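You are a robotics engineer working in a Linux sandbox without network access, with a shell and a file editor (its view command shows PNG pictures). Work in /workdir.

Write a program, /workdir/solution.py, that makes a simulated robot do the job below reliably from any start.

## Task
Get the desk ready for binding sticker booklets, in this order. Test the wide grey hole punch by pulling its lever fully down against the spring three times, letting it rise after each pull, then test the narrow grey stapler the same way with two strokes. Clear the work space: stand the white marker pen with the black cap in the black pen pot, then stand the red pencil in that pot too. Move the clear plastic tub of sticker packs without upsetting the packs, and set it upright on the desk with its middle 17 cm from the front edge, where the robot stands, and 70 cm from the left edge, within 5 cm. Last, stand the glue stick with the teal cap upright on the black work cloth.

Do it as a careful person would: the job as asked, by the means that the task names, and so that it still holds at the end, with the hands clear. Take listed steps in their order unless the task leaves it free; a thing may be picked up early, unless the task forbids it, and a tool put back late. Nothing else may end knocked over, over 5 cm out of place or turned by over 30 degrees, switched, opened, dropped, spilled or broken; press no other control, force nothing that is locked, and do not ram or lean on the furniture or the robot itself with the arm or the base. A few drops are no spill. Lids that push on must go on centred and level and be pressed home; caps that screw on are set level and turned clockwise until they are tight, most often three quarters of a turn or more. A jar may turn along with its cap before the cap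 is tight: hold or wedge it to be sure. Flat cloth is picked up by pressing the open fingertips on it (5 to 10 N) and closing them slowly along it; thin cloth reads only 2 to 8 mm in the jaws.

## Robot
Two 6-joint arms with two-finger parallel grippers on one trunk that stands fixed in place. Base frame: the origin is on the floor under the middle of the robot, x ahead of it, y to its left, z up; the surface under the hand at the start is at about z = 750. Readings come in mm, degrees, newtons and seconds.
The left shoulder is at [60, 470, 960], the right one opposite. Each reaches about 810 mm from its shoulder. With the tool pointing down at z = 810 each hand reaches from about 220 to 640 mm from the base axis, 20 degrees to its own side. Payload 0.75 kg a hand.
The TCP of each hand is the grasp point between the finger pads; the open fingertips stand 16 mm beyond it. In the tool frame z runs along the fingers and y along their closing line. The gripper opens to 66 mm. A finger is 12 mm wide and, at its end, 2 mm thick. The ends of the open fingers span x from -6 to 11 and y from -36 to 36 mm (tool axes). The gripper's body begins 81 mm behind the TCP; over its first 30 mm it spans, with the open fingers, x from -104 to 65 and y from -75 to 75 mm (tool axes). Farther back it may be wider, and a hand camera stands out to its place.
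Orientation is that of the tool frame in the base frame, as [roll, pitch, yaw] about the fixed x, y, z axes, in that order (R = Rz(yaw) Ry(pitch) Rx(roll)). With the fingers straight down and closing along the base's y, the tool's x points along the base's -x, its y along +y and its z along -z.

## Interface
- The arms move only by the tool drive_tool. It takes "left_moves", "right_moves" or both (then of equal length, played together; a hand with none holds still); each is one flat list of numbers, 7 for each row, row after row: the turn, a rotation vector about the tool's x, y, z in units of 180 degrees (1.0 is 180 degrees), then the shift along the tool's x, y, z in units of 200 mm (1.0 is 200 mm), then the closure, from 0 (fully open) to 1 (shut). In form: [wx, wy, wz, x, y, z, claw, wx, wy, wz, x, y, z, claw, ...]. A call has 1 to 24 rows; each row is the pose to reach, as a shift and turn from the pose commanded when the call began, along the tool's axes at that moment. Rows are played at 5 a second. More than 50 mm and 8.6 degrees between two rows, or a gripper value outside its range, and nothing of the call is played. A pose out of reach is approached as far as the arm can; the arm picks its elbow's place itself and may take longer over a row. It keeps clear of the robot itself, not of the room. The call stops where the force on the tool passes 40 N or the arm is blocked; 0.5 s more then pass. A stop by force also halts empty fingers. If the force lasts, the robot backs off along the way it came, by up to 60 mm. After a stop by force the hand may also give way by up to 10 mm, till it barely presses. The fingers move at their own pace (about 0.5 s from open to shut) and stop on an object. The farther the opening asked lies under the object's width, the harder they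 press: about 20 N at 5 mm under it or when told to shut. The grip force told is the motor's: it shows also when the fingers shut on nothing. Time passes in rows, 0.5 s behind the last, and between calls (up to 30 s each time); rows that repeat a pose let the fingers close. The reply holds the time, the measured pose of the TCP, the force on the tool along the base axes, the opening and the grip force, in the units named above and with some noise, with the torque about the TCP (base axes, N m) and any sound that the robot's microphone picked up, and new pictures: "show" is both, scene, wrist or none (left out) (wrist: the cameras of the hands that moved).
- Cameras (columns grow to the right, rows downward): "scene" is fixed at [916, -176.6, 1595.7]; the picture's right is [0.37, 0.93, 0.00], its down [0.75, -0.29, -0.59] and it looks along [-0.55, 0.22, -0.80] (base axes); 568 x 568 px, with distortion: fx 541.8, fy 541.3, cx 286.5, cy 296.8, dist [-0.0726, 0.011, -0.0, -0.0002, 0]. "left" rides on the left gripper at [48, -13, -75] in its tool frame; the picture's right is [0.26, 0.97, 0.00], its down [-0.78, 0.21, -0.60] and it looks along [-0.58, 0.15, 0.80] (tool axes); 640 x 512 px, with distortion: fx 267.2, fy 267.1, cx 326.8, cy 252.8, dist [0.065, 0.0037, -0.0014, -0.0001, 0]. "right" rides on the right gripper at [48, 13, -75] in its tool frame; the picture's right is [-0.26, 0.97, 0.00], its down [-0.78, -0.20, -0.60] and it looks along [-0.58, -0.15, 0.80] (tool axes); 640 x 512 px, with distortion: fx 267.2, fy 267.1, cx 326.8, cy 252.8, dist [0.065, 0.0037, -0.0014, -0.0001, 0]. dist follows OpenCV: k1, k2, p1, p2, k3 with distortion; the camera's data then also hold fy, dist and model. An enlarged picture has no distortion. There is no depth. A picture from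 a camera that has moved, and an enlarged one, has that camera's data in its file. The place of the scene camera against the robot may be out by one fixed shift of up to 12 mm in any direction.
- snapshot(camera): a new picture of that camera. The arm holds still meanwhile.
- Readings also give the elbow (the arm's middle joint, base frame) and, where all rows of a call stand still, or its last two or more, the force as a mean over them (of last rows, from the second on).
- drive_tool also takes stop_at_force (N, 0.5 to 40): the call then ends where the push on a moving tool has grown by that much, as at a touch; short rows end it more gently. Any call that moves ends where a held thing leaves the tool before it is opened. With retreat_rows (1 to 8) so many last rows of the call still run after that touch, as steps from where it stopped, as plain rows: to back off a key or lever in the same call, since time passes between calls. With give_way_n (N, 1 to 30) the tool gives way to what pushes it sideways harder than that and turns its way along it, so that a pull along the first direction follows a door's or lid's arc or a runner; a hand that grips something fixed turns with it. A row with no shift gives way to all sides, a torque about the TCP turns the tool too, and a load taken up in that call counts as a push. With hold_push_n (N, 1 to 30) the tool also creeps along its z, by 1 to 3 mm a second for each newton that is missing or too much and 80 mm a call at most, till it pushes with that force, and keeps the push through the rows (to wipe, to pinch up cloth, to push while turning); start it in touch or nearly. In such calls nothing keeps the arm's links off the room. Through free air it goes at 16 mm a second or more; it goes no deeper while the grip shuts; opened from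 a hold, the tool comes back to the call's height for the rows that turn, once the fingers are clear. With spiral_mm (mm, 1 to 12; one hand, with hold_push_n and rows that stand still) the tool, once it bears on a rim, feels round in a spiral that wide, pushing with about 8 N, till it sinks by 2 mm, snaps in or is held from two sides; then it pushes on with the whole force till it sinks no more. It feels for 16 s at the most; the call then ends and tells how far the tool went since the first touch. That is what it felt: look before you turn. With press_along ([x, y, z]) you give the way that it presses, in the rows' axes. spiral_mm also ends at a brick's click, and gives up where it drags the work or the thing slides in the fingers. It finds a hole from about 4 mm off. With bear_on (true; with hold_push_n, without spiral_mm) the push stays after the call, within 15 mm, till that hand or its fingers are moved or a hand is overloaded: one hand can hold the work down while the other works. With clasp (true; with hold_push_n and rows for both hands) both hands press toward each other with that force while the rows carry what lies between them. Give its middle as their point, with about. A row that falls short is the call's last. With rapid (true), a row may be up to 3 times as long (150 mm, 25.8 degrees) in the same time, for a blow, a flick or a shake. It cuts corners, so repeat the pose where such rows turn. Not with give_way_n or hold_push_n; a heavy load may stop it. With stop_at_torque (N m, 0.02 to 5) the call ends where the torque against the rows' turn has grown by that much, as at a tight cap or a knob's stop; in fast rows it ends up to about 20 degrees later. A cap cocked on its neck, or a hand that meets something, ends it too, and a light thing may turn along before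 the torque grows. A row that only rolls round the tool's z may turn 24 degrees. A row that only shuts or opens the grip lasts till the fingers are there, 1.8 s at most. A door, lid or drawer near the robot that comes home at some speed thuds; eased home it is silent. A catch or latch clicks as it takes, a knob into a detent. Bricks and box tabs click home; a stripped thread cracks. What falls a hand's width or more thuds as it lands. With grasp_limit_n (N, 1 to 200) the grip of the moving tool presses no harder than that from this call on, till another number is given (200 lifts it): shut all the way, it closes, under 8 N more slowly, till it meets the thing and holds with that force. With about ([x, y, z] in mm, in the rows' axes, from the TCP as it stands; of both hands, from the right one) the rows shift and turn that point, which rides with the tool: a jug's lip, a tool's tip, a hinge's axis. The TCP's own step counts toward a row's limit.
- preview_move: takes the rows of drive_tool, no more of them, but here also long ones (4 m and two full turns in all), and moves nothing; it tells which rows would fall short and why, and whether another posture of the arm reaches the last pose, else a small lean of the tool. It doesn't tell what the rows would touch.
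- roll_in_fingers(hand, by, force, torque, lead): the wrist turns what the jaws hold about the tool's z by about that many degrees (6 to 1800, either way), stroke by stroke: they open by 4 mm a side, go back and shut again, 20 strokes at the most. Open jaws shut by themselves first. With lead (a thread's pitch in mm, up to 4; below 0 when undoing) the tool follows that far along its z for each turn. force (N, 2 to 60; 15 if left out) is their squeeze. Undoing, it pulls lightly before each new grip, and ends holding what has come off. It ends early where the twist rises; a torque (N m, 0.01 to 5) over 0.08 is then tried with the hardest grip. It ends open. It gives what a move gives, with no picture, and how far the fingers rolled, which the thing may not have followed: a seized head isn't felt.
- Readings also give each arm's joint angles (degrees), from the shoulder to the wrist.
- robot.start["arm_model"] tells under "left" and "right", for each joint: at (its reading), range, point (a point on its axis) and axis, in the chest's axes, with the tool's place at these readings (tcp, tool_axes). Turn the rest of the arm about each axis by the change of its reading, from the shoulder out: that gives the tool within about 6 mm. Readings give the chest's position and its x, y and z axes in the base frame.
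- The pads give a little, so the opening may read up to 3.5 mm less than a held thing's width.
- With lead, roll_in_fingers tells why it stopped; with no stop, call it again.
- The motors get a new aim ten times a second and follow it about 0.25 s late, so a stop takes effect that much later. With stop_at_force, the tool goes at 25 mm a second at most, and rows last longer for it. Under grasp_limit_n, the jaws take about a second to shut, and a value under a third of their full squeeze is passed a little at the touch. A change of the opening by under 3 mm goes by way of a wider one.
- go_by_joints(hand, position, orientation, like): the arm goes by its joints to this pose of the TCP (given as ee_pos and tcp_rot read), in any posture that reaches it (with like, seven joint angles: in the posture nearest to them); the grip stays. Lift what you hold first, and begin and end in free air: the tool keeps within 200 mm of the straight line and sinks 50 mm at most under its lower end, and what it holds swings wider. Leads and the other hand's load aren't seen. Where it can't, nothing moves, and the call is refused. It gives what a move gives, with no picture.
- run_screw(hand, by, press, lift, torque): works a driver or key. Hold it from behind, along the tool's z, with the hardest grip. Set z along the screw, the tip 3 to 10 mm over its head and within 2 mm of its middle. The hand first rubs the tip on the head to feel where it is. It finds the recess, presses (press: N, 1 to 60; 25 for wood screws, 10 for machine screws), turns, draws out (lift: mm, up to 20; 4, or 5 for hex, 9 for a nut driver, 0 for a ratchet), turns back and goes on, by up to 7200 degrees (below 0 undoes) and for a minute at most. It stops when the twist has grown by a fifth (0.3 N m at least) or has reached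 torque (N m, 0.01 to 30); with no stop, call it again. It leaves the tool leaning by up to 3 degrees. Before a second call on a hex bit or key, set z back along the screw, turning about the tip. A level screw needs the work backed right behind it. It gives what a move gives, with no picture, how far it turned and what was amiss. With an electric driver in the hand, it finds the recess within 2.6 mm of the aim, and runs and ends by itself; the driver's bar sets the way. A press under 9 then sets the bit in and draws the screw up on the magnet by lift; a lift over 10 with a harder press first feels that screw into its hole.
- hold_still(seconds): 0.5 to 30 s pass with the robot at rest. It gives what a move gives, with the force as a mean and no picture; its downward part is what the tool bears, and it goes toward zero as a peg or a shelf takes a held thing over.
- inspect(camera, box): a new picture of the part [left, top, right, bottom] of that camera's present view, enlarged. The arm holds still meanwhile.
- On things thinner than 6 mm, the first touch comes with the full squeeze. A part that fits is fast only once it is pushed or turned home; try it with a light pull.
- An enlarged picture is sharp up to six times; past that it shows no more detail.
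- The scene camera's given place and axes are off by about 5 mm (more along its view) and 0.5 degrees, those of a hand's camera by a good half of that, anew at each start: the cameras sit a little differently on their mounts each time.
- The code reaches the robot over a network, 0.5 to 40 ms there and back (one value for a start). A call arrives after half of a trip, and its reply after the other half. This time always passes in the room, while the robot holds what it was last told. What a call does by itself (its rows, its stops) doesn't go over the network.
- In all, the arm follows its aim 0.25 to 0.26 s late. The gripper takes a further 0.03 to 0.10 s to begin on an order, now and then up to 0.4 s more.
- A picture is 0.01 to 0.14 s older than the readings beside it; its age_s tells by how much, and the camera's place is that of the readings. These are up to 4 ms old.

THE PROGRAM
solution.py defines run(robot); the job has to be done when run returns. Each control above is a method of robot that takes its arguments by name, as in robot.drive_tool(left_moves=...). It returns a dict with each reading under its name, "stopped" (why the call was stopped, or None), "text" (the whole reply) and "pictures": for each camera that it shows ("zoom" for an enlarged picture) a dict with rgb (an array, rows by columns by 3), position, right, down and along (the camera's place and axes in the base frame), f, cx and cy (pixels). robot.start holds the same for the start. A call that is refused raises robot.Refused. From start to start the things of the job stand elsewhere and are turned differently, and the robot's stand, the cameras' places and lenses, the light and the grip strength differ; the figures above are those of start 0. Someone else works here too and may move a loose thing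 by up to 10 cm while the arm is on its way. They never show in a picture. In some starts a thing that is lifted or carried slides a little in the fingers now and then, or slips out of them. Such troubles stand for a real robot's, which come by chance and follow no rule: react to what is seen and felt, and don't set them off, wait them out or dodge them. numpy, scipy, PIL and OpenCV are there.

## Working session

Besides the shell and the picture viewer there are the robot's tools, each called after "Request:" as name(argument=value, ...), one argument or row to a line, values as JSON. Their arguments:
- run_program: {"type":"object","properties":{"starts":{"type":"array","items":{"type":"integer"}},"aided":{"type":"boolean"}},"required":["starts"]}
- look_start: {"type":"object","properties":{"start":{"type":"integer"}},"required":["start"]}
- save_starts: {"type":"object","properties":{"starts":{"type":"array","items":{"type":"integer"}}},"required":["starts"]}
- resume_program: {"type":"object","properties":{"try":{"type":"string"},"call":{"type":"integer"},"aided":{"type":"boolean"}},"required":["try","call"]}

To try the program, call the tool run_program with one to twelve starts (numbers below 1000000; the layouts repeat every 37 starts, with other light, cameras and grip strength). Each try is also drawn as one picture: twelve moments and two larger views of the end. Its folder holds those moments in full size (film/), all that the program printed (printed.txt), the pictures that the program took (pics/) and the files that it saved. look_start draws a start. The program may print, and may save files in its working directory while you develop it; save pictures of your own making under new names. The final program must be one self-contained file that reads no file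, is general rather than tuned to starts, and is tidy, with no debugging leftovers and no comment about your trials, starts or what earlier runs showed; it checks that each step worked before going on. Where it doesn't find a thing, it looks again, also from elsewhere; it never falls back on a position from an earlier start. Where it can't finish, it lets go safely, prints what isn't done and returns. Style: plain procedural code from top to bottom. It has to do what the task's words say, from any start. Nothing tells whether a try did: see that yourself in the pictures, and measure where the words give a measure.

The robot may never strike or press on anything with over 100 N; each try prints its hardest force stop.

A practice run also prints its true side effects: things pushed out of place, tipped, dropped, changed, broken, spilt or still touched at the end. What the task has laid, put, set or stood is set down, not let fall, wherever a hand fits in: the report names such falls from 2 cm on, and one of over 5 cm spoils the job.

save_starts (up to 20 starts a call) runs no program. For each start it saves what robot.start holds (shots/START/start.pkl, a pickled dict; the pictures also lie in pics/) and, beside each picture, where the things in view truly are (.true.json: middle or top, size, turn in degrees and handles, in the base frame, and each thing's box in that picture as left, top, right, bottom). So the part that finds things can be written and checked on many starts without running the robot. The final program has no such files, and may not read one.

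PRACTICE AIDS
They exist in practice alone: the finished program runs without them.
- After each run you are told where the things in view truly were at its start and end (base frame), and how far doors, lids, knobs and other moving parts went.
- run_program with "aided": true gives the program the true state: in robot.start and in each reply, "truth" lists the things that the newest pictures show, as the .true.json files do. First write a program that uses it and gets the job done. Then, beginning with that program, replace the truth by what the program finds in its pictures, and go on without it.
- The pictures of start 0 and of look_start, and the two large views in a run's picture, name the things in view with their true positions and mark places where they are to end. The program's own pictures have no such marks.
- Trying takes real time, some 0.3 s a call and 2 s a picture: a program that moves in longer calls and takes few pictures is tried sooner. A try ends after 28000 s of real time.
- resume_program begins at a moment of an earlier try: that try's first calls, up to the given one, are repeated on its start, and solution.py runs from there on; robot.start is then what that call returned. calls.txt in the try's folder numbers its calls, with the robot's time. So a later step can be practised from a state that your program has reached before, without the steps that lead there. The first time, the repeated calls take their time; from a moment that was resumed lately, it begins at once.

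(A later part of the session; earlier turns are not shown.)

```bash
cd /workdir; cp dev/final_v3.py solution.py; cat dev/parts/70_rods.py
```

```text
# ---------------------------------------------------------------------------------------------- lying rods

# A rod is taken near one end with the hand leaning along it, so that a turn of the wrist can stand it up.
END_GRIPS = [(55, 0), (50, 0), (45, 0), (40, 0), (35, 0), (30, 0), (25, 0), (35, 180), (30, 180), (25, 180)]
MIDDLE_GRIPS = [(0, 0), (0, 180), (15, 0), (15, 180), (30, 0), (30, 180)]
FINGER_CORNERS, PINCH = {0: (11, 0, 16), 90: (2.5, -2, 16), 180: (-6, 0, 16), 270: (2.5, 2, 16)}, (2, 0, 12)
RAKE = 70.0


def rod_opening(name):
    return 2 * KINDS[name]["radius"] + 20


def rod_grip(name, rod, along, end, lean, roll, cant=0):
    """The tool pose with the fingertips' lower corners on the desk beside a spot of the rod.

    The hand leans along the rod toward the given end, and may be canted to one side.
    """
    canted = Rotation.from_rotvec(cant * rod[:3, 0], degrees=True).as_matrix()
    axes = canted @ pointing(heading(-end * rod[:2, 0]), lean, roll)
    corner = np.r_[place(rod, [along, 0, 0])[:2], DESK + KINDS[name]["tip_height"]]
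    return frame(corner - axes @ FINGER_CORNERS[roll], axes)


def grip_room(job, name, hand, pose):
    return min(room_at(job, hand, shifted(pose, rise * UP), rod_opening(name), name) for rise in (0, 50))


def best_end_grip(job, name, hand, rod, bound_for):
    """The worth and the tool pose of the best grip at an end of the rod, or None.

    The grip must also let the hand hold the rod upright with its lower tip at the point that it is bound for.
    """
    kind, options = KINDS[name], []
    for (end, inset), (lean, roll) in product(kind["insets"].items(), END_GRIPS):
        pose = rod_grip(name, rod, end * (kind["length"] / 2 - inset), end, lean, roll)
        upright = frame(bound_for + (kind["length"] - inset) * UP,
                        pointing(heading(bound_for - shoulder(hand)), 90 - lean, 180))
        spare = solve_joints(hand, upright @ frame((0, 0, -16)))[2] - 36
        room = grip_room(job, name, hand, pose) if spare > 0 else 0
        if room > 3:
            worth = min(lean, kind["best_lean"]) + min(room, 8) + min(ease(hand, pose), 12) + min(spare, 24) / 2
            options.append((worth - inset, pose))
    return max(options, key=lambda option: option[0], default=None)


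def plan_relay(job, name, taker, bound_for):
    """A grip near the rod's middle, and a tool pose that lays it where the taker can get it by an end; or None."""
    rod, grips, spots = where(job, name), [], (0, -0.25, 0.25, -0.4, 0.4)
    for hand, along, end, (lean, roll), cant in product(SIDE, spots, (1, -1), MIDDLE_GRIPS, (0, -15, 15)):
        pose = rod_grip(name, rod, along * KINDS[name]["length"], end, lean, roll, cant)
        room = grip_room(job, name, hand, pose)
        if room > 0:
            cost = lean + 100 * along ** 2 + 0.6 * abs(cant) - min(room, 15) - min(ease(hand, pose), 10)
            grips.append((cost, hand, pose))
    places = [frame((x, y, rod[2, 3]), turn_z(yaw)) for x in range(280, 520, 30) for y in range(-560, 561, 40)
              for yaw in range(0, 360, 30)]
    places.sort(key=lambda new: np.linalg.norm(new[:3, 3] - rod[:3, 3]) + angle_between(new[:3, 0], rod[:3, 0]) / 2)
    for new in places if grips else []:
        if block_gaps(carry_balls(new, rod_shape(name)), blocks_but(job, name)).min() < 25:
            continue
        grip = best_end_grip(job, name, taker, new, bound_for)
        if grip is not None and grip[0] > KINDS[name]["good_grip"] + 4:
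            for _, hand, pose in sorted(grips, key=lambda option: option[0]):
                if grip_room(job, name, hand, new @ np.linalg.inv(rod) @ pose) > 8:
                    return hand, pose, new @ np.linalg.inv(rod) @ pose
    return None


def rakes(job, name):
    """The ways to rake a rod toward more room, each as worth, hand and the pose at which the shut fingers end up.

    They may begin a little under the robot's stand, where the robot itself sets the limit.
    """
    rod, kind, bold, options = where(job, name), KINDS[name], {**job, "berth": -10.0}, []
    spots = np.linspace(-0.42, 0.42, 7) * kind["length"]
    for hand, along, turn, lean, roll in product(SIDE, spots, (90, -90), (0, 15, 30, 45), FINGER_CORNERS):
        across = rod @ frame((along, 0, 0), turn_z(turn))
        pose, way = rod_grip(name, across, -2 * kind["radius"] - 4, 1, lean, roll), RAKE * across[:3, 0]
        gaps = [block_gaps(carry_balls(shifted(rod, part * way), rod_shape(name)), blocks_but(job, name)).min()
                for part in (0, 0.8)]
        room = min(room_at(bold, hand, shifted(pose, shift), 0, name) for shift in (0 * way, way, way + 50 * UP))
        if room > 2 and gaps[1] > gaps[0] + 5:
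            worth = min(gaps[1], 40) + 3 * min(room, 23) + min(ease(hand, pose), 10) - abs(along) / 4 - lean / 3
            options.append((worth - 4 * (roll % 180 > 0), hand, shifted(pose, way)))
    return sorted(options, key=lambda option: -option[0])


def rake_out(job, name):
    """Reach over the rod, slide the fingertips down behind it, as far as the robot lets them, and draw it out."""
    hand, end = approach(job, name, lambda job, name: first_of(rakes(job, name), name), 65)
    rod, clear, berth = where(job, name), 2 * KINDS[name]["radius"] + 8, job["berth"]
    way = RAKE * rod[:3, 1] * np.sign(place(np.linalg.inv(rod), place(end, PINCH))[1])
    behind = shifted(end, -way)
    set_fingers(job, hand, 0)
    move(job, hand, shifted(behind, way / 2 + clear * UP), within=2.0)
    last_look(job, name, hand)
    if any(move(job, hand, behind @ frame((0, 0, back)), step=4.0, learn=False) for back in (clear / end[2, 2], 0)):
        play(job, hand, [shifted(job[hand]["aim"], (end - true_pose(job, hand))[2, 3] * UP)] * 3)
    TRACE("rake", true_pose(job, hand)[:3, 3] - end[:3, 3] + way, place(true_pose(job, hand), PINCH), angle_between(end[:3, 2], -UP), end[2, :3], job["berth"], job["reading"][hand + "_ft_force"])
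    move(job, hand, end, step=5.0, learn=False, push=2.0)
    note(job, name, shifted(rod, way / 2))
    job["berth"] = berth
    move(job, hand, shifted(end, 50 * UP - 0.15 * way), step=10.0)


def rod_shape(name):
    half, radius = KINDS[name]["length"] / 2, KINDS[name]["radius"]
    return rod_balls([radius - half, 0, 0], [half - radius, 0, 0], radius + 1)


def take_rod(job, name, hand, pose):
    width = 2 * KINDS[name]["radius"]
    take(job, name, hand, pose, width, rod_opening(name), rod_shape(name), clear=width + 6)
    held = job["grip"]["held"]
    along = unit(held[:3, 0] * [1, 0, 1])
    job["grip"]["held"] = frame(held[:3, 3] * [1, 0, 1], np.c_[along, [0, 1, 0], np.cross(along, [0, 1, 0])])
    lift(job, 40)


def cornered(job, name, taker, bound_for):
    """Whether a rod reaches in under the robot's stand, or lies where no hand gets round it."""
    rod = where(job, name)
    return (block_gaps(carry_balls(rod, rod_shape(name)), ROBOT_BLOCKS).min() < 0
            or not (best_end_grip(job, name, taker, rod, bound_for) or plan_relay(job, name, taker, bound_for)))


def take_by_end(job, name, taker, bound_for):
    """Pick a lying rod up by an end; where it lies awkwardly, rake it out or lay it somewhere better first."""
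    def plan(job, name):
        grip = best_end_grip(job, name, taker, where(job, name), bound_for)
        awkward = grip is None or grip[0] < KINDS[name]["good_grip"] and not relaid
        job["relay"] = plan_relay(job, name, taker, bound_for) if awkward else None
        if job["relay"] is None and grip is None:
            raise RuntimeError(f"no hand gets at the {name}")
        return (taker, grip[1]) if job["relay"] is None else job["relay"][:2]

    if cornered(job, name, taker, bound_for) and not rakes(job, name):
        find_again(job, name)
    for _ in range(2):
        if cornered(job, name, taker, bound_for) and rakes(job, name):
            rake_out(job, name)
            refresh(job)
    for relaid in (False, True, True):
        hand, pose = approach(job, name, plan, 55)
        end = np.sign(place(np.linalg.inv(where(job, name)), place(pose, PINCH))[0])
        take_rod(job, name, hand, pose)
        if job["relay"] is None:
            job["held_end"][name] = end
            return
        carry(job, shifted(job["relay"][2], 25 * UP), within=2.0)
        set_down(job, shifted(job["relay"][2], 1.5 * UP))
    raise RuntimeError(f"the {name} could not be taken by an end")


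def tip_in_tool(job):
    """The frame at the free tip of the held rod, with its z up the rod, in the tool's frame."""
    name = job["grip"]["name"]
    end = job["held_end"][name]
    return job["grip"]["held"] @ frame((-end * KINDS[name]["length"] / 2, 0, 0), turn_y(90 * end))


def upright_over(job, tip, azimuth):
    """The tool pose that holds the rod upright with its tip here and the fingers pointing toward the azimuth."""
    tool = np.linalg.inv(tip_in_tool(job))
    return frame(tip, turn_z(azimuth - heading(tool[:2, 2]))) @ tool


def measure_held(job, views):
    """Fit the held rod, which may have swung or slid between the pads, to the pictures. True if they show it."""
    grip, kind = job["grip"], KINDS[job["grip"]["name"]]
    tool, look_of = true_pose(job, grip["hand"]), kind.get("held_look", kind["look"])
    pinch, expected = frame(place(tool, PINCH), tool[:3, :3]), held_pose(job)

    def worth(poses):
        held = np.linalg.inv(pinch) @ poses
        moved = (np.linalg.inv(poses) @ pinch - np.linalg.inv(expected) @ pinch)[:, :3, 3]
        swung = np.linalg.norm(poses[:, :3, 0] - expected[:3, 0], axis=1)
        strain = np.c_[held[:, 1, 3] / 2, held[:, 1, 0] / 0.025, moved[:, 0] / 5, np.hypot(*moved[:, 1:].T) / 2.5,
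                       swung / 0.12]
        return (2 * likeness(views, look_of, poses) + 3 * sharpness(views, kind["flanks"], poses)
                - 0.06 * np.log1p(strain ** 2).sum(1))

    guesses = np.array([pinch @ frame(axes=turn_y(swing)) @ np.linalg.inv(pinch) @ expected @ frame((slide, 0, 0))
                        for swing in np.arange(-40, 40, 1.0) for slide in range(-20, 21, 5)])
    starts = expected, guesses[worth(guesses).argmax()], guesses[likeness(views, look_of, guesses).argmax()]
    rod, _ = max((refine(worth, start, (1, 1, 0, 2, 2, 2), 9) for start in starts), key=lambda found: found[1])
    signs = likeness(views, look_of, rod[None])[0], sharpness(views, kind["flanks"], rod[None])[0]
    seen = min(signs) > 0.15 and sum(signs) > 0.85
    TRACE("held", seen, likeness(views, look_of, rod[None]) * 10, sharpness(views, kind["flanks"], rod[None]) * 10, difference(expected, rod), "tip", (rod @ np.linalg.inv(grip["held"]) @ tip_in_tool(job))[:3, 3], "axis", rod[:2, 0] * 57.3)
    if seen:
        grip["held"] = np.linalg.inv(tool) @ rod
    return seen


# ------------------------------------------------------------------------------------------------- pen pot

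POT_RADIUS, POT_FLOOR, POT_RIM, OVER_POT = 37.0, 4.0, 98.0, 195.0
POT_OPENING = 24.0  # how far the fingers open among the pens
POT_DROPS = (4, 9, 15, 21, 27)  # how far over the pot's floor a rod may be let go
POT_HOOPS = [(40, 1, 92, 98), (37, -1, 92, 98), (40, 1, 0, 8)]  # edges: radius, facing out or in, bottom, top
# The thin pens lean on the rim: colour, radius, length, end of the colour, distance of foot and top from the middle.
POT_PENS = [("yellow", 4, 172, 148, 22, 42), ("blue", 5.5, 142, 128, 19, 37), ("red", 5.5, 142, 128, 19, 37),
            ("green", 4, 172, 148, 22, 42), ("dark", 5.5, 142, 128, 19, 37)]
# The upper part of a standing marker, from its top down: with a red plug, with a black plug or with a black cap.
MARKER_TOPS = {
    "red": [("red", 1.0, sleeve(0, 5, 6, 3)), ("red", -0.7, sleeve(-4, 10, 14, 3)),
            ("light", 0.4, sleeve(12, 40, 5, 3))],
    1: [("dark", 0.6, sleeve(0, 6, 6, 3)), ("dark", -0.4, sleeve(-4, 10, 14, 3)), ("light", 0.6, sleeve(10, 45, 6, 4)),
        ("light", -0.4, sleeve(10, 45, 14, 4))],
    -1: [("dark", 1.0, sleeve(2, 48, 6)), ("dark", -0.7, sleeve(-4, 40, 14)), ("light", 0.3, sleeve(54, 75, 5, 3))]}
PENCIL_TOP = [("red", 1.0, sleeve(0, 52, 2, 4)), ("red", -0.7, sleeve(0, 52, 8, 4))]


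def watch_pot(job, hand):
    """Bring a hand to where its camera sees the pot and the air over it, crosswise to the scene camera's view."""
    pot, options = where(job, "pen pot")[:3, 3], []
    straight, scene = heading(pot - shoulder(hand)), heading(pot - job["last_view"]["scene"]["eye"][:3, 3])
    for turn, distance in product(range(-20, 31, 5), range(380, 800, 20)):
        pose = frame(pot + turn_z(straight + turn) @ (-distance, 0, 290), pointing(straight + turn, 40, 0))
        if ease(hand, pose) > -4:
            crossing = abs((straight + turn - scene + 90) % 180 - 90)
            options.append((min(crossing, 55) - distance / 15 - abs(turn) / 4, hand, pose))
    travel(job, *first_of(sorted(options, key=lambda option: -option[0]), "pen pot"))
    open_fingers(job, hand)
    look(job, hand)


def pot_views(job, watcher, top):
    """Enlarged pictures of the pot, up to this height, from the scene camera and from the watching hand."""
    middle = np.r_[where(job, "pen pot")[:2, 3], (DESK + top) / 2]
    views = [zoom(job, camera, middle, (top - DESK) / 2 + 45) for camera in ("scene", watcher)]
    return [view for view in views if view is not None]


def hoop_contrast(view, poses):
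    """How clearly a picture shows the edges of the pot's two dark hoops, with the pot at each of the poses."""
    outward, total = outline(0, 0, 1, 0, 72), 0
    sight = unit(poses[0, :3, 3] + POT_RIM * UP - view["eye"][:3, 3])
    across = unit(np.cross(sight, np.cross(UP, outward)))
    for radius, side, low, high in POT_HOOPS:
        edge = poses[:, None, :3, 3] + radius * outward + np.outer(np.where(side * outward @ sight > 0, high, low), UP)
        on, off = (project(view, edge + step * side * across) for step in (-1.1, 1.1))
        lighter = sample(view["logs"], off)[..., 0] - sample(view["logs"], on)[..., 0]
        total = total + (sample(view["open"], off) * np.tanh(lighter / 0.5)).mean(1)
    return total / len(POT_HOOPS)


def centred_on_pot(job, views):
    """The pictures with their cameras shifted a little, so that each shows the pot exactly at its noted place."""
    pot, centred = where(job, "pen pot"), []
    for view in views:
        sight = rising(view["eye"][:3, 3], place(pot, POT_RIM * UP))[:3, :3]
        best = pot
        for step in (1.0, 0.2):
            poses = np.array([shifted(best, step * sight @ (0, y, z)) for y, z in product(range(-8, 9), repeat=2)])
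            contrasts = hoop_contrast(view, poses)
            best = poses[contrasts.argmax()]
        TRACE("centred", view["camera"], (best - pot)[:3, 3] @ sight, round(float(contrasts.max()), 2))
        centred.append({**view, "eye": shifted(view["eye"], (pot - best)[:3, 3] * (contrasts.max() > 0.15))})
    return centred


def find_pot(job, watcher, top=DESK + 180):
    """Note where the pot stands and give pictures that are centred on it; None if they do not show it."""
    views = pot_views(job, watcher, top)
    return centred_on_pot(job, views) if spot(job, "pen pot", views) else None


def novelty(job, name, views, look_of, poses):
    """How much better the pictures show a look in the pot than those taken before the named rod went in."""
    earlier, pot = job["before"][name]
    back = frame(pot - where(job, "pen pot")[:3, 3])
    return likeness(views, look_of, poses) - likeness(earlier, look_of, back @ poses).clip(0)


def rising(foot, through):
    """The frame at a point of a rod, with its x up the rod."""
    return frame(through, turn_z(heading(through - foot)) @ turn_y(angle_between(through - foot, UP) - 90))


def pot_spots(job, height, radius, step=3):
    spots = [(x, y, height) for x in range(-33, 34, step) for y in range(-33, 34, step) if np.hypot(x, y) < radius]
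    return where(job, "pen pot")[:3, 3] + spots


def marker_top(job, views, shown, others):
    """The pose (x down the marker, from its top) at which a marker is shown standing in the pot, and its fit."""
    def worth(poses):
        slant = np.degrees(np.hypot(poses[:, 0, 0], poses[:, 1, 0]))
        return shown(poses) + 2 * sharpness(views, flanks(2, 75, 8.5), poses) - 0.03 * np.log1p(slant ** 2)

    poses = np.array([frame(top, turn_y(90)) for top in pot_spots(job, 139, 35)
                      if all(np.linalg.norm((top - other[:3, 3])[:2]) > 15 for other in others)])
    top, _ = refine(shown, poses[shown(poses).argmax()], (3, 3, 0, 2, 2, 1), 4)
    poses = np.array([rising(foot, top[:3, 3]) @ frame(axes=turn_y(180)) for foot in pot_spots(job, POT_FLOOR, 30)])
    top, _ = refine(worth, poses[worth(poses).argmax()], (1.5, 1.5, 0, 1.5, 1.5, 1), 6)
    return top, shown(top[None])[0]


def pen_in_pot(job, views, pen, others):
    """Spheres along a pen that leans in the pot, and its fit. A place that the other things leave free is preferred."""
    (colour, radius, length, end, foot, top), azimuths = pen, np.arange(0, 360, 3)
    leaning = frame((foot, 0, POT_FLOOR), turn_y(np.degrees(np.arcsin((top - foot) / length)) - 90))
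    poses = np.array([where(job, "pen pot") @ frame(axes=turn_z(azimuth)) @ leaning for azimuth in azimuths])
    fits = likeness(views, [(colour, 1.0, sleeve(40, end - 2, radius / 2)),
                            (colour, -0.5, sleeve(40, end - 2, 2 * radius)),
                            (colour, 0.3, sleeve(end - 10, end - 2, radius / 2, 2)),
                            (colour, -0.3, sleeve(end + 4, end + 14, radius / 2, 2))], poses)
    crowding = sum(ramp(np.abs((azimuths - heading(balls.mean(0)) + 180) % 360 - 180), 58 if "pen" in name else 46, 0)
                   for name, balls in others.items() if name != "marker")
    best = np.argmax(fits - 1.5 * crowding)
    TRACE("pen", colour, best * 3, round(float(fits[best]), 2))
    return carry_balls(poses[best], rod_balls([0, 0, 0], [length - radius, 0, 0], radius)), fits[best]


def pot_contents(job, views):
    """Spheres along each thing that stands in the pot, measured from the middle of the pot.

    A pen that does not show clearly is given more room, and the place at which it was last seen is kept as well.
    """
    pot, contents, kept, tops = np.r_[where(job, "pen pot")[:3, 3], 0], {}, {}, []
    markers = {"red marker": partial(likeness, views, MARKER_TOPS["red"])}
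    if "marker" in job["potted"]:
        markers["marker"] = partial(novelty, job, "marker", views, MARKER_TOPS[job["held_end"]["marker"]])
        kept["marker as let go"] = rod_balls(job["potted"]["marker"] + 13 * UP, job["potted"]["marker"] + 132 * UP, 10)
    for name, shown in markers.items():
        top, fit = marker_top(job, views, shown, tops)
        TRACE("top", name, top[:3, 3] - pot[:3], top[:3, 0] * 57.3, round(float(fit), 2))
        if fit > 0.15:
            tops.append(top)
            contents[name] = carry_balls(top, rod_balls([7, 0, 0], [126, 0, 0], 9.0)) - pot
    for pen in POT_PENS:
        name, (balls, fit) = pen[0] + " pen", pen_in_pot(job, views, pen, contents)
        if fit < 0.5 and name in job["contents"]:
            kept[name + " before"] = job["contents"][name]
        contents[name] = balls + [0, 0, 0, 2.0] * (balls[:, 2:3] > DESK + 50) * (fit < 0.5) - pot
    return {**kept, **contents}


def study_pot(job, watcher):
    """Find the pot and what stands in it, with the other hand out of the way. Gives the pictures."""
    park(job, OTHER[watcher])
    for _ in range(3):
        watch_pot(job, watcher)
        before, views = where(job, "pen pot")[:3, 3], find_pot(job, watcher)
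        if views is None:
            find_again(job, "pen pot")
        elif np.linalg.norm(where(job, "pen pot")[:3, 3] - before) < 30:
            job["contents"] = pot_contents(job, views)
            return views
    raise RuntimeError("the pen pot does not stay in its place")


def pencil_in_pot(job, views):
    """Whether a thin red rod that was not there before rises out of the pot."""
    shown = partial(novelty, job, "pencil", views, PENCIL_TOP)
    feet, rims = pot_spots(job, POT_FLOOR, 35, 11), pot_spots(job, POT_RIM, 35)
    poses = np.array([rising(foot, rim) for foot in feet for rim in rims])
    _, fit = refine(shown, poses[shown(poses).argmax()], (2, 2, 0, 1, 1, 0), 4)
    TRACE("pencil top", round(float(fit), 2))
    return fit > 0.3


def free_spots(contents, name, floor):
    """A few of the spots in the pot at which an upright rod reaches down this far most freely, with their gaps."""
    radius = KINDS[name]["radius"]
    spots = np.array([[x, y, 0] for x in np.arange(-33, 33, 1.5) for y in np.arange(-33, 33, 1.5)])
    beside = contents[contents[:, 2] > floor - 4]
    widths = beside[:, 3] + 2 * (beside[:, 2] > 115)
    gaps = (np.linalg.norm(spots[:, None, :2] - beside[:, :2], axis=-1) - widths).min(1)
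    to_wall = POT_RADIUS - np.linalg.norm(spots, axis=1) - radius
    gaps, chosen = np.where(to_wall > KINDS[name]["wall_gap"], np.minimum(gaps - radius, to_wall), -99), []
    for _ in range(12):
        chosen.append((spots[gaps.argmax()], gaps.max()))
        gaps[np.linalg.norm(spots - chosen[-1][0], axis=1) < 2.5] = -99
    return chosen


def lean_in_pot(name, entry):
    """How far a rod is to lean outward from a spot of the pot; it stays just clear of the rim."""
    return min(KINDS[name]["pot_lean"], heading([90, POT_RADIUS - KINDS[name]["radius"] - 1.5 - np.linalg.norm(entry)]))


def plan_entry(job, refused):
    """Where in the pot to stand the held rod, how low to let go and where the fingers point, so as to touch nothing.

    The rod is let go higher where the fingers do not fit in among the pens.
    """
    grip, pot = job["grip"], where(job, "pen pot")[:3, 3]
    name, hand, width, options = grip["name"], grip["hand"], grip["width"], []
    rim = np.c_[outline(0, 0, POT_RADIUS + 3, 97), np.full(48, 3)]
    contents = np.concatenate([rim, *job["contents"].values(), *refused])
    tall = contents[contents[:, 2] > 90]
    tall[:, 3] += 1.5 * (tall[:, 2] > 150)
    entries = [(*free, drop) for drop in POT_DROPS for free in free_spots(contents, name, POT_FLOOR + min(drop, 15))]
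    hand_balls = np.r_[finger_balls(width), finger_balls(POT_OPENING, np.r_[FINGER_BALLS, FINGER_EDGES]), HAND_BALLS]
    for azimuth in range(-180, 180, 6):
        low, high = (upright_over(job, pot + height * UP, azimuth) for height in (POT_FLOOR, OVER_POT))
        room = min(room_at(job, hand, pose, width, "pen pot") for pose in (low, high))
        if room > 5 and straight_way(hand, [high, low]):
            fingers = carry_balls(shifted(low, -pot), hand_balls)
            comfort = min(ease(hand, low), ease(hand, high), 20) / 3 + min(room, 25) / 5
            for entry, gap, drop in entries:
                lean = np.radians(lean_in_pot(name, entry))
                outward = np.outer(lean * fingers[:, 2], [*unit(entry), 0])
                finger_gap = ball_gap(fingers + outward + [*entry[:2], drop, 0], tall)
                free = 2 * min(gap, 4) + min(gap, 9) / 2 + 1.5 * min(finger_gap, 5) + min(finger_gap, 8)
                worth = free + comfort - drop / 4 - max(drop - 15, 0) / 2 + np.linalg.norm(entry) / 8 * (lean > 0)
                options.append((worth, entry, POT_FLOOR + drop, azimuth))
    if not options:
        raise RuntimeError("the hand cannot get over the pen pot")
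    TRACE("entry", max(options, key=lambda option: option[0]), len(options))
    return max(options, key=lambda option: option[0])[1:]


def tip_pose(job):
    return true_pose(job, job["grip"]["hand"]) @ tip_in_tool(job)


def line_up(job, watcher, refused):
    """Hold the rod upright over the freest spot of the pot. Gives that spot, how low to let go, and the azimuth."""
    length = KINDS[job["grip"]["name"]]["length"]
    for tries in range(6):
        before, reach = where(job, "pen pot")[:3, 3], np.linalg.norm(tip_in_tool(job)[:3, 3])
        entry, floor, azimuth = plan_entry(job, refused)
        carry(job, upright_over(job, before + entry + OVER_POT * UP, azimuth))
        if tries == 0:
            watch_pot(job, watcher)
        views = find_pot(job, watcher, DESK + OVER_POT + length)
        if views is None:
            raise RuntimeError("the pen pot is not where it was")
        if not measure_held(job, views):
            raise RuntimeError("the held rod is not to be seen")
        slid = abs(np.linalg.norm(tip_in_tool(job)[:3, 3]) - reach) > 3 + 2 * tries
        if np.linalg.norm(where(job, "pen pot")[:3, 3] - before) > 12:
            watch_pot(job, watcher)
            job["contents"] = pot_contents(job, find_pot(job, watcher) or views)
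        elif angle_between(tip_pose(job)[:3, 2], UP) < 8 and not slid:
            return entry, floor, azimuth
    raise RuntimeError("the rod could not be lined up over the pen pot")


def pot_undisturbed(job, views):
    """Whether the pictures show the pot standing squarely in its place."""
    kind, pot = KINDS["pen pot"], where(job, "pen pot")
    TRACE("pot", likeness(views, kind["look"], pot[None]) * 10, settle_on_desk(views, kind, pot)[0][:3, 3] - pot[:3, 3])
    return (likeness(views, kind["look"], pot[None])[0] > kind["least"]
            and np.linalg.norm(settle_on_desk(views, kind, pot)[0][:3, 3] - pot[:3, 3]) < 6)


def lower_into_pot(job, watcher, entry, floor, azimuth):
    """Lower the rod in stages, looking at it and the pot after each. True if its tip has got down into the pot.

    A rod that cannot stand by itself ends up leaning outward, so that it will rest on the near side of the rim.
    """
    name, hand, pot = job["grip"]["name"], job["grip"]["hand"], where(job, "pen pot")[:3, 3]
    for height in (153, 126, POT_RIM):
        goal = pot + entry + height * UP
        stopped = move(job, hand, upright_over(job, goal, azimuth), within=1.5, step=6.0)
        check_grip(job)
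        views = pot_views(job, watcher, goal[2] + KINDS[name]["length"])
        seen, tip = measure_held(job, centred_on_pot(job, views)), tip_pose(job)
        astray = seen and (np.linalg.norm(tip[:3, 3] - goal) > 12 or angle_between(tip[:3, 2], UP) > 12)
        TRACE("at", tip_pose(job)[:3, 3] - goal, job["reading"][hand + "_ft_force"])
        TRUE(job)
        if stopped or astray or not pot_undisturbed(job, views):
            return False
    for height in (70, 44):
        move(job, hand, upright_over(job, pot + entry + height * UP, azimuth), step=5.0)
        TRACE("stage", tip_pose(job)[:3, 3] - pot - entry, job["reading"][hand + "_ft_force"])
        if tip_pose(job)[2, 3] > DESK + height + 10:
            return False
    foot = pot + entry + floor * UP
    outward = frame(foot) @ twist(np.r_[np.cross(UP, unit(entry)) * lean_in_pot(name, entry), 0, 0, 0]) @ frame(-foot)
    move(job, hand, outward @ upright_over(job, foot, azimuth), step=5.0, learn=False)
    check_grip(job)
    TRACE("bottom", tip_pose(job)[:3, 3] - pot - entry, job["reading"][hand + "_ft_force"])
    TRUE(job)
    return tip_pose(job)[2, 3] < DESK + max(POT_FLOOR + 25, floor + 6)


def insert(job, watcher):
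    grip, refused = job["grip"], []
    hand = grip["hand"]
    for _ in range(4):
        entry, floor, azimuth = line_up(job, watcher, refused)
        if lower_into_pot(job, watcher, entry, floor, azimuth):
            slacken(job, hand)
            release(job, POT_OPENING, -50 * true_pose(job, hand)[:3, 2] + 15 * UP)
            return
        refused.append(np.array([[*entry[:2], 100, 2]]))
        move(job, hand, shifted(true_pose(job, hand), (DESK + OVER_POT - tip_pose(job)[2, 3]) * UP), step=10.0)
        views = find_pot(job, watcher)
        if views is not None:
            job["contents"] = pot_contents(job, views)
    raise RuntimeError(f"the {grip['name']} does not go down into the pot")


def is_potted(job, name, watcher):
    """Whether a rod that has left the fingers over the pot stands in it. If pens hide it, the desk is searched."""
    views = study_pot(job, watcher)
    TRUE(job)
    if pencil_in_pot(job, views) if name == "pencil" else name in job["contents"]:
        return True
    if spot_anywhere(job, name, look_round(job, 15)):
        del job["potted"][name]
        return False
    print(f"The {name} does not show in the pot, but it went in there and is nowhere on the desk.")
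    return True


def stand_in_pot(job, name):
    hand = nearest_hand(job, "pen pot")
    watcher = OTHER[hand]
    if name in job["potted"] and is_potted(job, name, watcher):
        return
    job["before"][name] = study_pot(job, watcher), where(job, "pen pot")[:3, 3]
    take_by_end(job, name, hand, where(job, "pen pot")[:3, 3] + OVER_POT * UP)
    TRUE(job)
    insert(job, watcher)
    if not is_potted(job, name, watcher):
        raise RuntimeError(f"the {name} is not in the pot")
```

```bash
cd /workdir/dev; cat t88.py; cat parts/65_holding.py; ls ../runs | sed 's/_start.*//' | uniq -c | tail -22
```

```text
import pickle,numpy as np,sys,glob
for d in sorted(sum([glob.glob('/workdir/runs/'+a) for a in sys.argv[1:]],[])):
    L=pickle.load(open(d+'/log.pkl','rb')); print('==',d[14:])
    for e in L:
        if e.get('stopped') and 'left the tool' not in e['stopped']: print(e['n'],e['stack'],e['stopped'],e['left_ft_force'],e['right_ft_force'],e['left_joint angles'],e['right_joint angles'])
    ns=[e['n'] for e in L if 'slacken' in e['stack'] and 'insert' in e['stack']]
    for n in range(ns[-1]-1,ns[-1]+3):
        e=L[n]; print(' ',n,e['left_ee_pos'],e['left_gripper_width'],e['left_grasp_force'],[(t['centre'],t['yaw'],t['tilt'],t['foot_top_z']) for t in e.get('truth',[]) if t['name']=='pencil'][:1])


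# ------------------------------------------------------------------------------------ taking and letting go

def holds(job):
    """Whether the fingers still stand as far apart as the thing is wide. The tub may pry them open a little."""
    grip = job["grip"]
    if grip is None:
        return False
    widest = grip["width"] + (11 if grip["name"] == "tub" else 4)
    return max(0.45, grip["width"] - 5) < opening_of(job, grip["hand"]) < widest


def check_grip(job, stopped=None):
    if not holds(job):
        raise RuntimeError(f"the {job['grip']['name']} is not in the fingers")
    if stopped:
        raise RuntimeError(f"the hand was stopped with the {job['grip']['name']}")


def reach_down(job, name, hand, pose):
    """Lower the open fingers round a thing. A canted hand stays higher by as much as its lower finger stands out."""
    low = shifted(pose, opening_of(job, hand) / 2 * abs(pose[2, 1]) * UP)
    if move(job, hand, low, step=4.0, learn=False) or true_pose(job, hand)[2, 3] - low[2, 3] > 8:
        raise RuntimeError(f"the fingers did not get down to the {name}")
    ease_off(job, hand)


def take(job, name, hand, pose, width, opening, shape, clear):
    """Shut the fingers round a thing, coming from a height that clears it. Its shape is spheres in its own frame."""
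    set_fingers(job, hand, opening)
    if move(job, hand, shifted(pose, clear * UP), within=1.5):
        raise RuntimeError(f"the hand was stopped over the {name}")
    last_look(job, name, hand)
    reach_down(job, name, hand, pose)
    if abs(pose[2, 1]) > 0.2:
        set_fingers(job, hand, width + 4)
        reach_down(job, name, hand, pose)
    set_fingers(job, hand, 0)
    held = np.linalg.inv(true_pose(job, hand)) @ where(job, name)
    TRACE("take", name, difference(pose, true_pose(job, hand)), opening_of(job, hand), job["reading"][hand + "_ft_force"])
    job["grip"] = {"name": name, "hand": hand, "width": width, "opening": opening, "held": held, "shape": shape,
                   "home": true_pose(job, hand)}
    del job["things"][name]
    check_grip(job)


def held_pose(job):
    return true_pose(job, job["grip"]["hand"]) @ job["grip"]["held"]


def load_of(job):
    return carry_balls(job["grip"]["held"], job["grip"]["shape"])


def carry(job, goal, within=None):
    travel(job, job["grip"]["hand"], goal, load_of(job), within)
    check_grip(job)


def lift(job, height):
    hand = job["grip"]["hand"]
    check_grip(job, move(job, hand, tool_at(hand, above(hand, true_pose(job, hand), height)), step=10.0))


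def nearest_rest(name, pose):
    """The pose in which a thing would rest on the desk right under this one."""
    rest = min(KINDS[name]["rests"], key=lambda rest: abs(rest[2, 0] - pose[2, 0]))
    return frame((*pose[:2, 3], rest[2, 3]), rest[:3, :3] if stands(rest) else turn_z(heading(pose[:2, 0])))


def release(job, opening, away):
    """Open the fingers, note whether the thing is left in the pot or where on the desk, and draw the hand off."""
    grip = job["grip"]
    name, hand = grip["name"], grip["hand"]
    rest = nearest_rest(name, held_pose(job))
    if name in job["before"] and np.linalg.norm((rest - where(job, "pen pot"))[:2, 3]) < POT_RADIUS + 12:
        job["potted"][name] = np.r_[(rest - where(job, "pen pot"))[:2, 3], 0]
    else:
        note(job, name, rest)
    job["grip"], job[hand]["weight"] = None, 0.0
    set_fingers(job, hand, opening, LIGHT_SQUEEZE)
    move(job, hand, shifted(true_pose(job, hand), away), step=10.0, learn=False)
    TRACE("released", name, way_gaps(job, hand, [true_joints(job, hand)]))


def set_down(job, pose):
    """Lower the held thing to the tool pose at which it rests on the desk, let go, and rise well clear of it."""
    grip = job["grip"]
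    hand = grip["hand"]
    touch_down(job, hand, pose)
    job[hand]["weight"] = 0.0
    if bearing(job, hand) < TOUCH - 4:
        move(job, hand, shifted(pose, -0.5 * UP), step=3.0, learn=False, push=2.0)
        ease_off(job, hand)
    TRACE("down", difference(pose, true_pose(job, hand)), job["reading"][hand + "_ft_force"])
    TRUE(job, "sticker tub", "glue stick")
    slacken(job, hand)
    set_fingers(job, hand, grip["width"] + 5, LIGHT_SQUEEZE)
    release(job, grip["opening"], 44 * (UP - pose[:3, 2]))


def let_go(job):
    """Put down what is held, open the fingers and take the hands out of the way."""
    grip = job["grip"]
    if holds(job):
        if grip["name"] == "tub":
            rest = nearest_rest("tub", held_pose(job)) @ np.linalg.inv(grip["held"])
        else:
            rest = grip["home"]
            carry(job, shifted(rest, 25 * UP), within=2.0)
        set_down(job, rest)
    elif grip is not None:
        release(job, grip["opening"], 50 * UP)
    park(job, *SIDE)
      5 033
      6 034
      3 035
      1 036
      4 037
      6 038
      6 039
      1 040
      1 041
      1 042
      1 043
      1 044
      1 045
      1 046
      6 047
      6 048
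      1 049
      6 050
      6 051
      1 052
      1 053
      6 054
```

```bash
cd /workdir/dev; cat parts/30_motion.py; cat parts/90_run.py
```

```text
# -------------------------------------------------------------------------------------------------- motion

STICTION = np.array([0.1, 0.75, 0.3, 0.12, 0.2, 0.22])
SOFTNESS = np.array([0.2, 0.2, 0.2, 0.65, 0.65, 0.65])  # degrees that each joint yields to one newton metre
TOUCH = 13.0  # newtons: more than friction alone shows while the tool goes down
LIGHT_SQUEEZE, FULL_SQUEEZE = 1.5, 200.0  # limits for the grip in newtons; the larger one means none


def new_job(robot):
    """All that the program knows: the latest reading, the calibration, the things' places and what is in hand."""
    job = {"robot": robot, "reading": robot.start, "things": {}, "scene_error": np.zeros(6), "wood": {},
           "last_view": {}, "grip": None, "keep_out": [UNSURVEYED], "berth": 13.0, "tub_front": np.array([-1.0, 0, 0]),
           "strokes": {}, "held_end": {}, "potted": {}, "before": {}, "contents": {}}
    for hand in SIDE:
        job[hand] = {"aim": read_pose(job, hand), "closure": 0.0, "direction": np.zeros(6),
                     "lag": {1: -STICTION, -1: STICTION}, "weight": 0.0,
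                     "offsets": np.zeros(6), "mount_error": np.zeros(6), "base_error": np.zeros(3)}
    return job


def read_pose(job, hand):
    axes = Rotation.from_euler("xyz", job["reading"][hand + "_tcp_rot"], degrees=True).as_matrix()
    return frame(job["reading"][hand + "_ee_pos"], axes)


def read_joints(job, hand):
    return solve_joints(hand, read_pose(job, hand))


def as_true(job, hand, joints):
    """The joint angles of a faultless arm that would stand where this arm does when it reads these."""
    return solve_joints(hand, shifted(tool_at(hand, joints + job[hand]["offsets"]), job[hand]["base_error"]))


def as_read(job, hand, joints):
    return solve_joints(hand, shifted(tool_at(hand, joints), -job[hand]["base_error"])) - job[hand]["offsets"]


def true_joints(job, hand):
    return as_true(job, hand, read_joints(job, hand))


def true_pose(job, hand):
    return tool_at(hand, true_joints(job, hand))


def opening_of(job, hand):
    return job["reading"][hand + "_gripper_width"]


def play(job, hand, aims, **options):
    """Command these tool poses, in rows and calls of the allowed size. Gives why it was stopped, or None."""
    arm = job[hand]
    poses = [pose for a, b in zip([arm["aim"]] + aims, aims) for pose in between(a, b, 48, 8.3)]
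    calls = -(-len(poses) // 24)
    for part in np.array_split(np.array(poses), calls):
        rows = []
        for pose in part:
            turn, shift = difference(arm["aim"], pose)
            rows += [*(turn / 180), *(shift / 200), arm["closure"]]
        job["reading"] = job["robot"].drive_tool(**{hand + "_moves": [float(v) for v in rows]}, **options)
        arm["aim"] = part[-1]
        if job["reading"]["stopped"]:
            arm["aim"], arm["direction"] = read_pose(job, hand), np.zeros(6)
            arm["lag"] = {1: -STICTION, -1: STICTION}
            return job["reading"]["stopped"]
        if "out of reach" in job["reading"]["text"]:
            lag = np.where(arm["direction"] > 0, arm["lag"][1], arm["lag"][-1])
            arm["aim"] = tool_at(hand, read_joints(job, hand) - lag)
            job["berth"] = job["berth"] + 5 * ("robot's body" in job["reading"]["text"])
            return "out of reach"
    return None


def yielding(hand, joints):
    """How far the joints give way to one newton that pushes the tool up."""
    rises = [tool_at(hand, joints + step)[2, 3] - tool_at(hand, joints)[2, 3] for step in np.eye(6)]
    return SOFTNESS * np.degrees(rises) / 1000


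def follow(job, hand, way, learn=True, push=0.0, **options):
    """Drive along true joint angles, aiming each joint ahead by the lag that friction gives it in its direction.

    The aim also leads by what it takes to bear the weight in the hand, and to end up pressing down with the push.
    """
    arm = job[hand]
    before = read_joints(job, hand)
    way = np.array([as_read(job, hand, joints) for joints in way])
    way = np.r_[way[:-1], [0.3 * way[-2] + 0.7 * way[-1]], way[-1:]]
    leads = [(arm["weight"] - push * k / (len(way) - 1)) * yielding(hand, joints) for k, joints in enumerate(way)]
    lag, aims = before - solve_joints(hand, arm["aim"]) + leads[0], []
    for k in range(1, len(way)):
        step = way[k] - way[k - 1]
        arm["direction"] = np.where(np.abs(step) > 0.012, np.sign(step), arm["direction"])
        lag = np.where(np.abs(step) > 0.012, np.where(step > 0, arm["lag"][1], arm["lag"][-1]), lag)
        if k == 1:
            aims.append(way[0] - lag + leads[0])
        aims.append(way[k] - lag + leads[k])
    stopped = play(job, hand, [tool_at(hand, joints) for joints in aims + aims[-1:]], **options)
    if learn and not stopped:
        now = read_joints(job, hand)
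        stuck = (np.abs(now - before) < 0.03) & (np.abs(way[-1] - now) > 0.08)
        seen = np.clip(now - aims[-1] + leads[-1] - 0.12 * stuck * arm["direction"], -3.5, 3.5)
        lags = {sign: np.where(arm["direction"] == sign, seen, arm["lag"][sign]) for sign in (1, -1)}
        width = np.clip(lags[-1] - lags[1], 0.5 * STICTION, 2.8 * STICTION + 0.2)
        arm["lag"] = {1: np.where(arm["direction"] < 0, lags[-1] - width, lags[1]),
                      -1: np.where(arm["direction"] < 0, lags[-1], lags[1] + width)}
    return stopped


def settle(job, hand, goal, within):
    """Correct the tool until it truly lies this near the goal. It gives up where something holds the tool back."""
    lag, last_miss = job[hand]["lag"], np.inf
    for _ in range(6):
        turn, miss = (np.linalg.norm(part) for part in difference(true_pose(job, hand), goal))
        if miss < within and turn < within / 2:
            return
        held_back = miss > max(7, 0.8 * last_miss) or bearing(job, hand) > TOUCH
        if held_back or follow(job, hand, [true_joints(job, hand), solve_joints(hand, goal)]):
            job[hand]["lag"] = lag
            return
        last_miss = miss


def move(job, hand, goal, within=None, step=20.0, **options):
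    """Move the tool along a straight line."""
    way = straight_way(hand, [true_pose(job, hand), goal], step)
    if way is None:
        way = joint_way(true_joints(job, hand), solve_joints(hand, goal))
    stopped = follow(job, hand, way, **options)
    if within and not stopped:
        settle(job, hand, goal, within)
    return stopped


def above(hand, pose, height):
    """The joint angles for the pose raised by this much, drawn in toward the shoulder as far as need be."""
    inward = unit((shoulder(hand) - pose[:3, 3]) * [1, 1, 0])
    for back in range(0, int(height) + 1, 20):
        joints = reach_joints(hand, shifted(pose, height * UP + back * inward))
        if joints is not None:
            return joints
    return solve_joints(hand, pose)


def travel(job, hand, goal, load=None, within=None):
    """Go to a pose through free air, as low as keeps the arm and its load clear of everything."""
    start, end, best = true_joints(job, hand), solve_joints(hand, goal), None
    heights = (0, 40, 90, 150, 220, 300)
    for first, last in sorted(((a, b) for a in heights for b in heights), key=sum):
        corners = [start, above(hand, tool_at(hand, start), first), above(hand, goal, last), end]
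        way = [start] + [q for a, b in zip(corners, corners[1:]) if np.abs(a - b).max() > 1e-3
                         for q in joint_way(a, b)[1:]] + [end]
        gaps = way_gaps(job, hand, way, load)
        along = np.r_[0, np.cumsum(np.abs(np.diff(way, axis=0)).max(1))]
        wanted = np.minimum(30, np.minimum(gaps[0] - 3 + along / 2, gaps[-1] - 3 + (along[-1] - along) / 2))
        shortfall = (wanted - gaps).max()
        if best is None or shortfall < best[0]:
            best = shortfall, way[:-1] if len(way) > 2 else way
        if shortfall <= 0:
            break
    if best[0] > 22:
        raise RuntimeError(f"the {hand} arm has no clear way")
    if follow(job, hand, best[1]):
        raise RuntimeError(f"the {hand} arm was stopped on its way")
    if within:
        settle(job, hand, goal, within)


def bearing(job, hand):
    """The upward force on the tool, with the joints' friction in it."""
    return job["reading"][hand + "_ft_force"][2]


def ease_off(job, hand):
    """Where the tool presses down harder than a touch, raise its aim by as much."""
    if bearing(job, hand) > TOUCH:
        aim = solve_joints(hand, job[hand]["aim"])
        play(job, hand, [tool_at(hand, aim + (bearing(job, hand) - TOUCH + 3) * yielding(hand, aim))] * 2)


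def touch_down(job, hand, goal):
    """Lower the tool in short steps until it is at the goal or bears on something."""
    for pose in between(true_pose(job, hand), goal, 7, 5):
        if bearing(job, hand) > TOUCH or move(job, hand, pose, step=3.0, learn=False):
            break
    ease_off(job, hand)


def set_fingers(job, hand, opening, squeeze=FULL_SQUEEZE):
    """Open or shut the fingers; a stop halts them, so they are then told again."""
    job[hand]["closure"] = float(np.clip(1 - opening / FULL_OPENING, 0, 1))
    if play(job, hand, [job[hand]["aim"]] * 3, grasp_limit_n=squeeze):
        play(job, hand, [job[hand]["aim"]] * 3, grasp_limit_n=squeeze)


def slacken(job, hand):
    """Take the squeeze off the pads, which would flick a light thing away if they opened from it."""
    play(job, hand, [job[hand]["aim"]] * 7, grasp_limit_n=LIGHT_SQUEEZE)


def open_fingers(job, hand):
    """Open the fingers fully, which also takes them out of their camera's view."""
    if opening_of(job, hand) < FULL_OPENING - 5:
        set_fingers(job, hand, FULL_OPENING)


# ------------------------------------------------------------------------------------------------- the job

STEPS = [("finding the things", survey, ()),
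         ("testing the hole punch", test_lever, ("hole punch", 3)),
         ("testing the stapler", test_lever, ("stapler", 2)),
         ("standing the marker in the pen pot", stand_in_pot, ("marker",)),
         ("standing the pencil in the pen pot", stand_in_pot, ("pencil",)),
         ("moving the tub", move_tub, ()),
         ("standing the glue stick on the cloth", stand_glue, ())]
ATTEMPTS = 6


def attempt(job, step, *arguments):
    """Carry out a step. True if it worked; otherwise say what went wrong."""
    try:
        step(job, *arguments)
        return True
    except Exception as trouble:
        print(f"Trouble: {trouble}.")
        TRACE(*([] if isinstance(trouble, RuntimeError) else ["CRASH", __import__("traceback").format_exc()]))
        return False


def run(robot):
    job = new_job(robot)
    for number, (_, step, arguments) in enumerate(STEPS):
        for _ in range(ATTEMPTS):
            if attempt(job, let_go) and attempt(job, refresh) and attempt(job, step, *arguments):
                break
        else:
            attempt(job, let_go)
            print("Not done: " + ", ".join(text for text, _, _ in STEPS[number:]) + ".")
            return
    attempt(job, let_go)
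    print("All done.")
```

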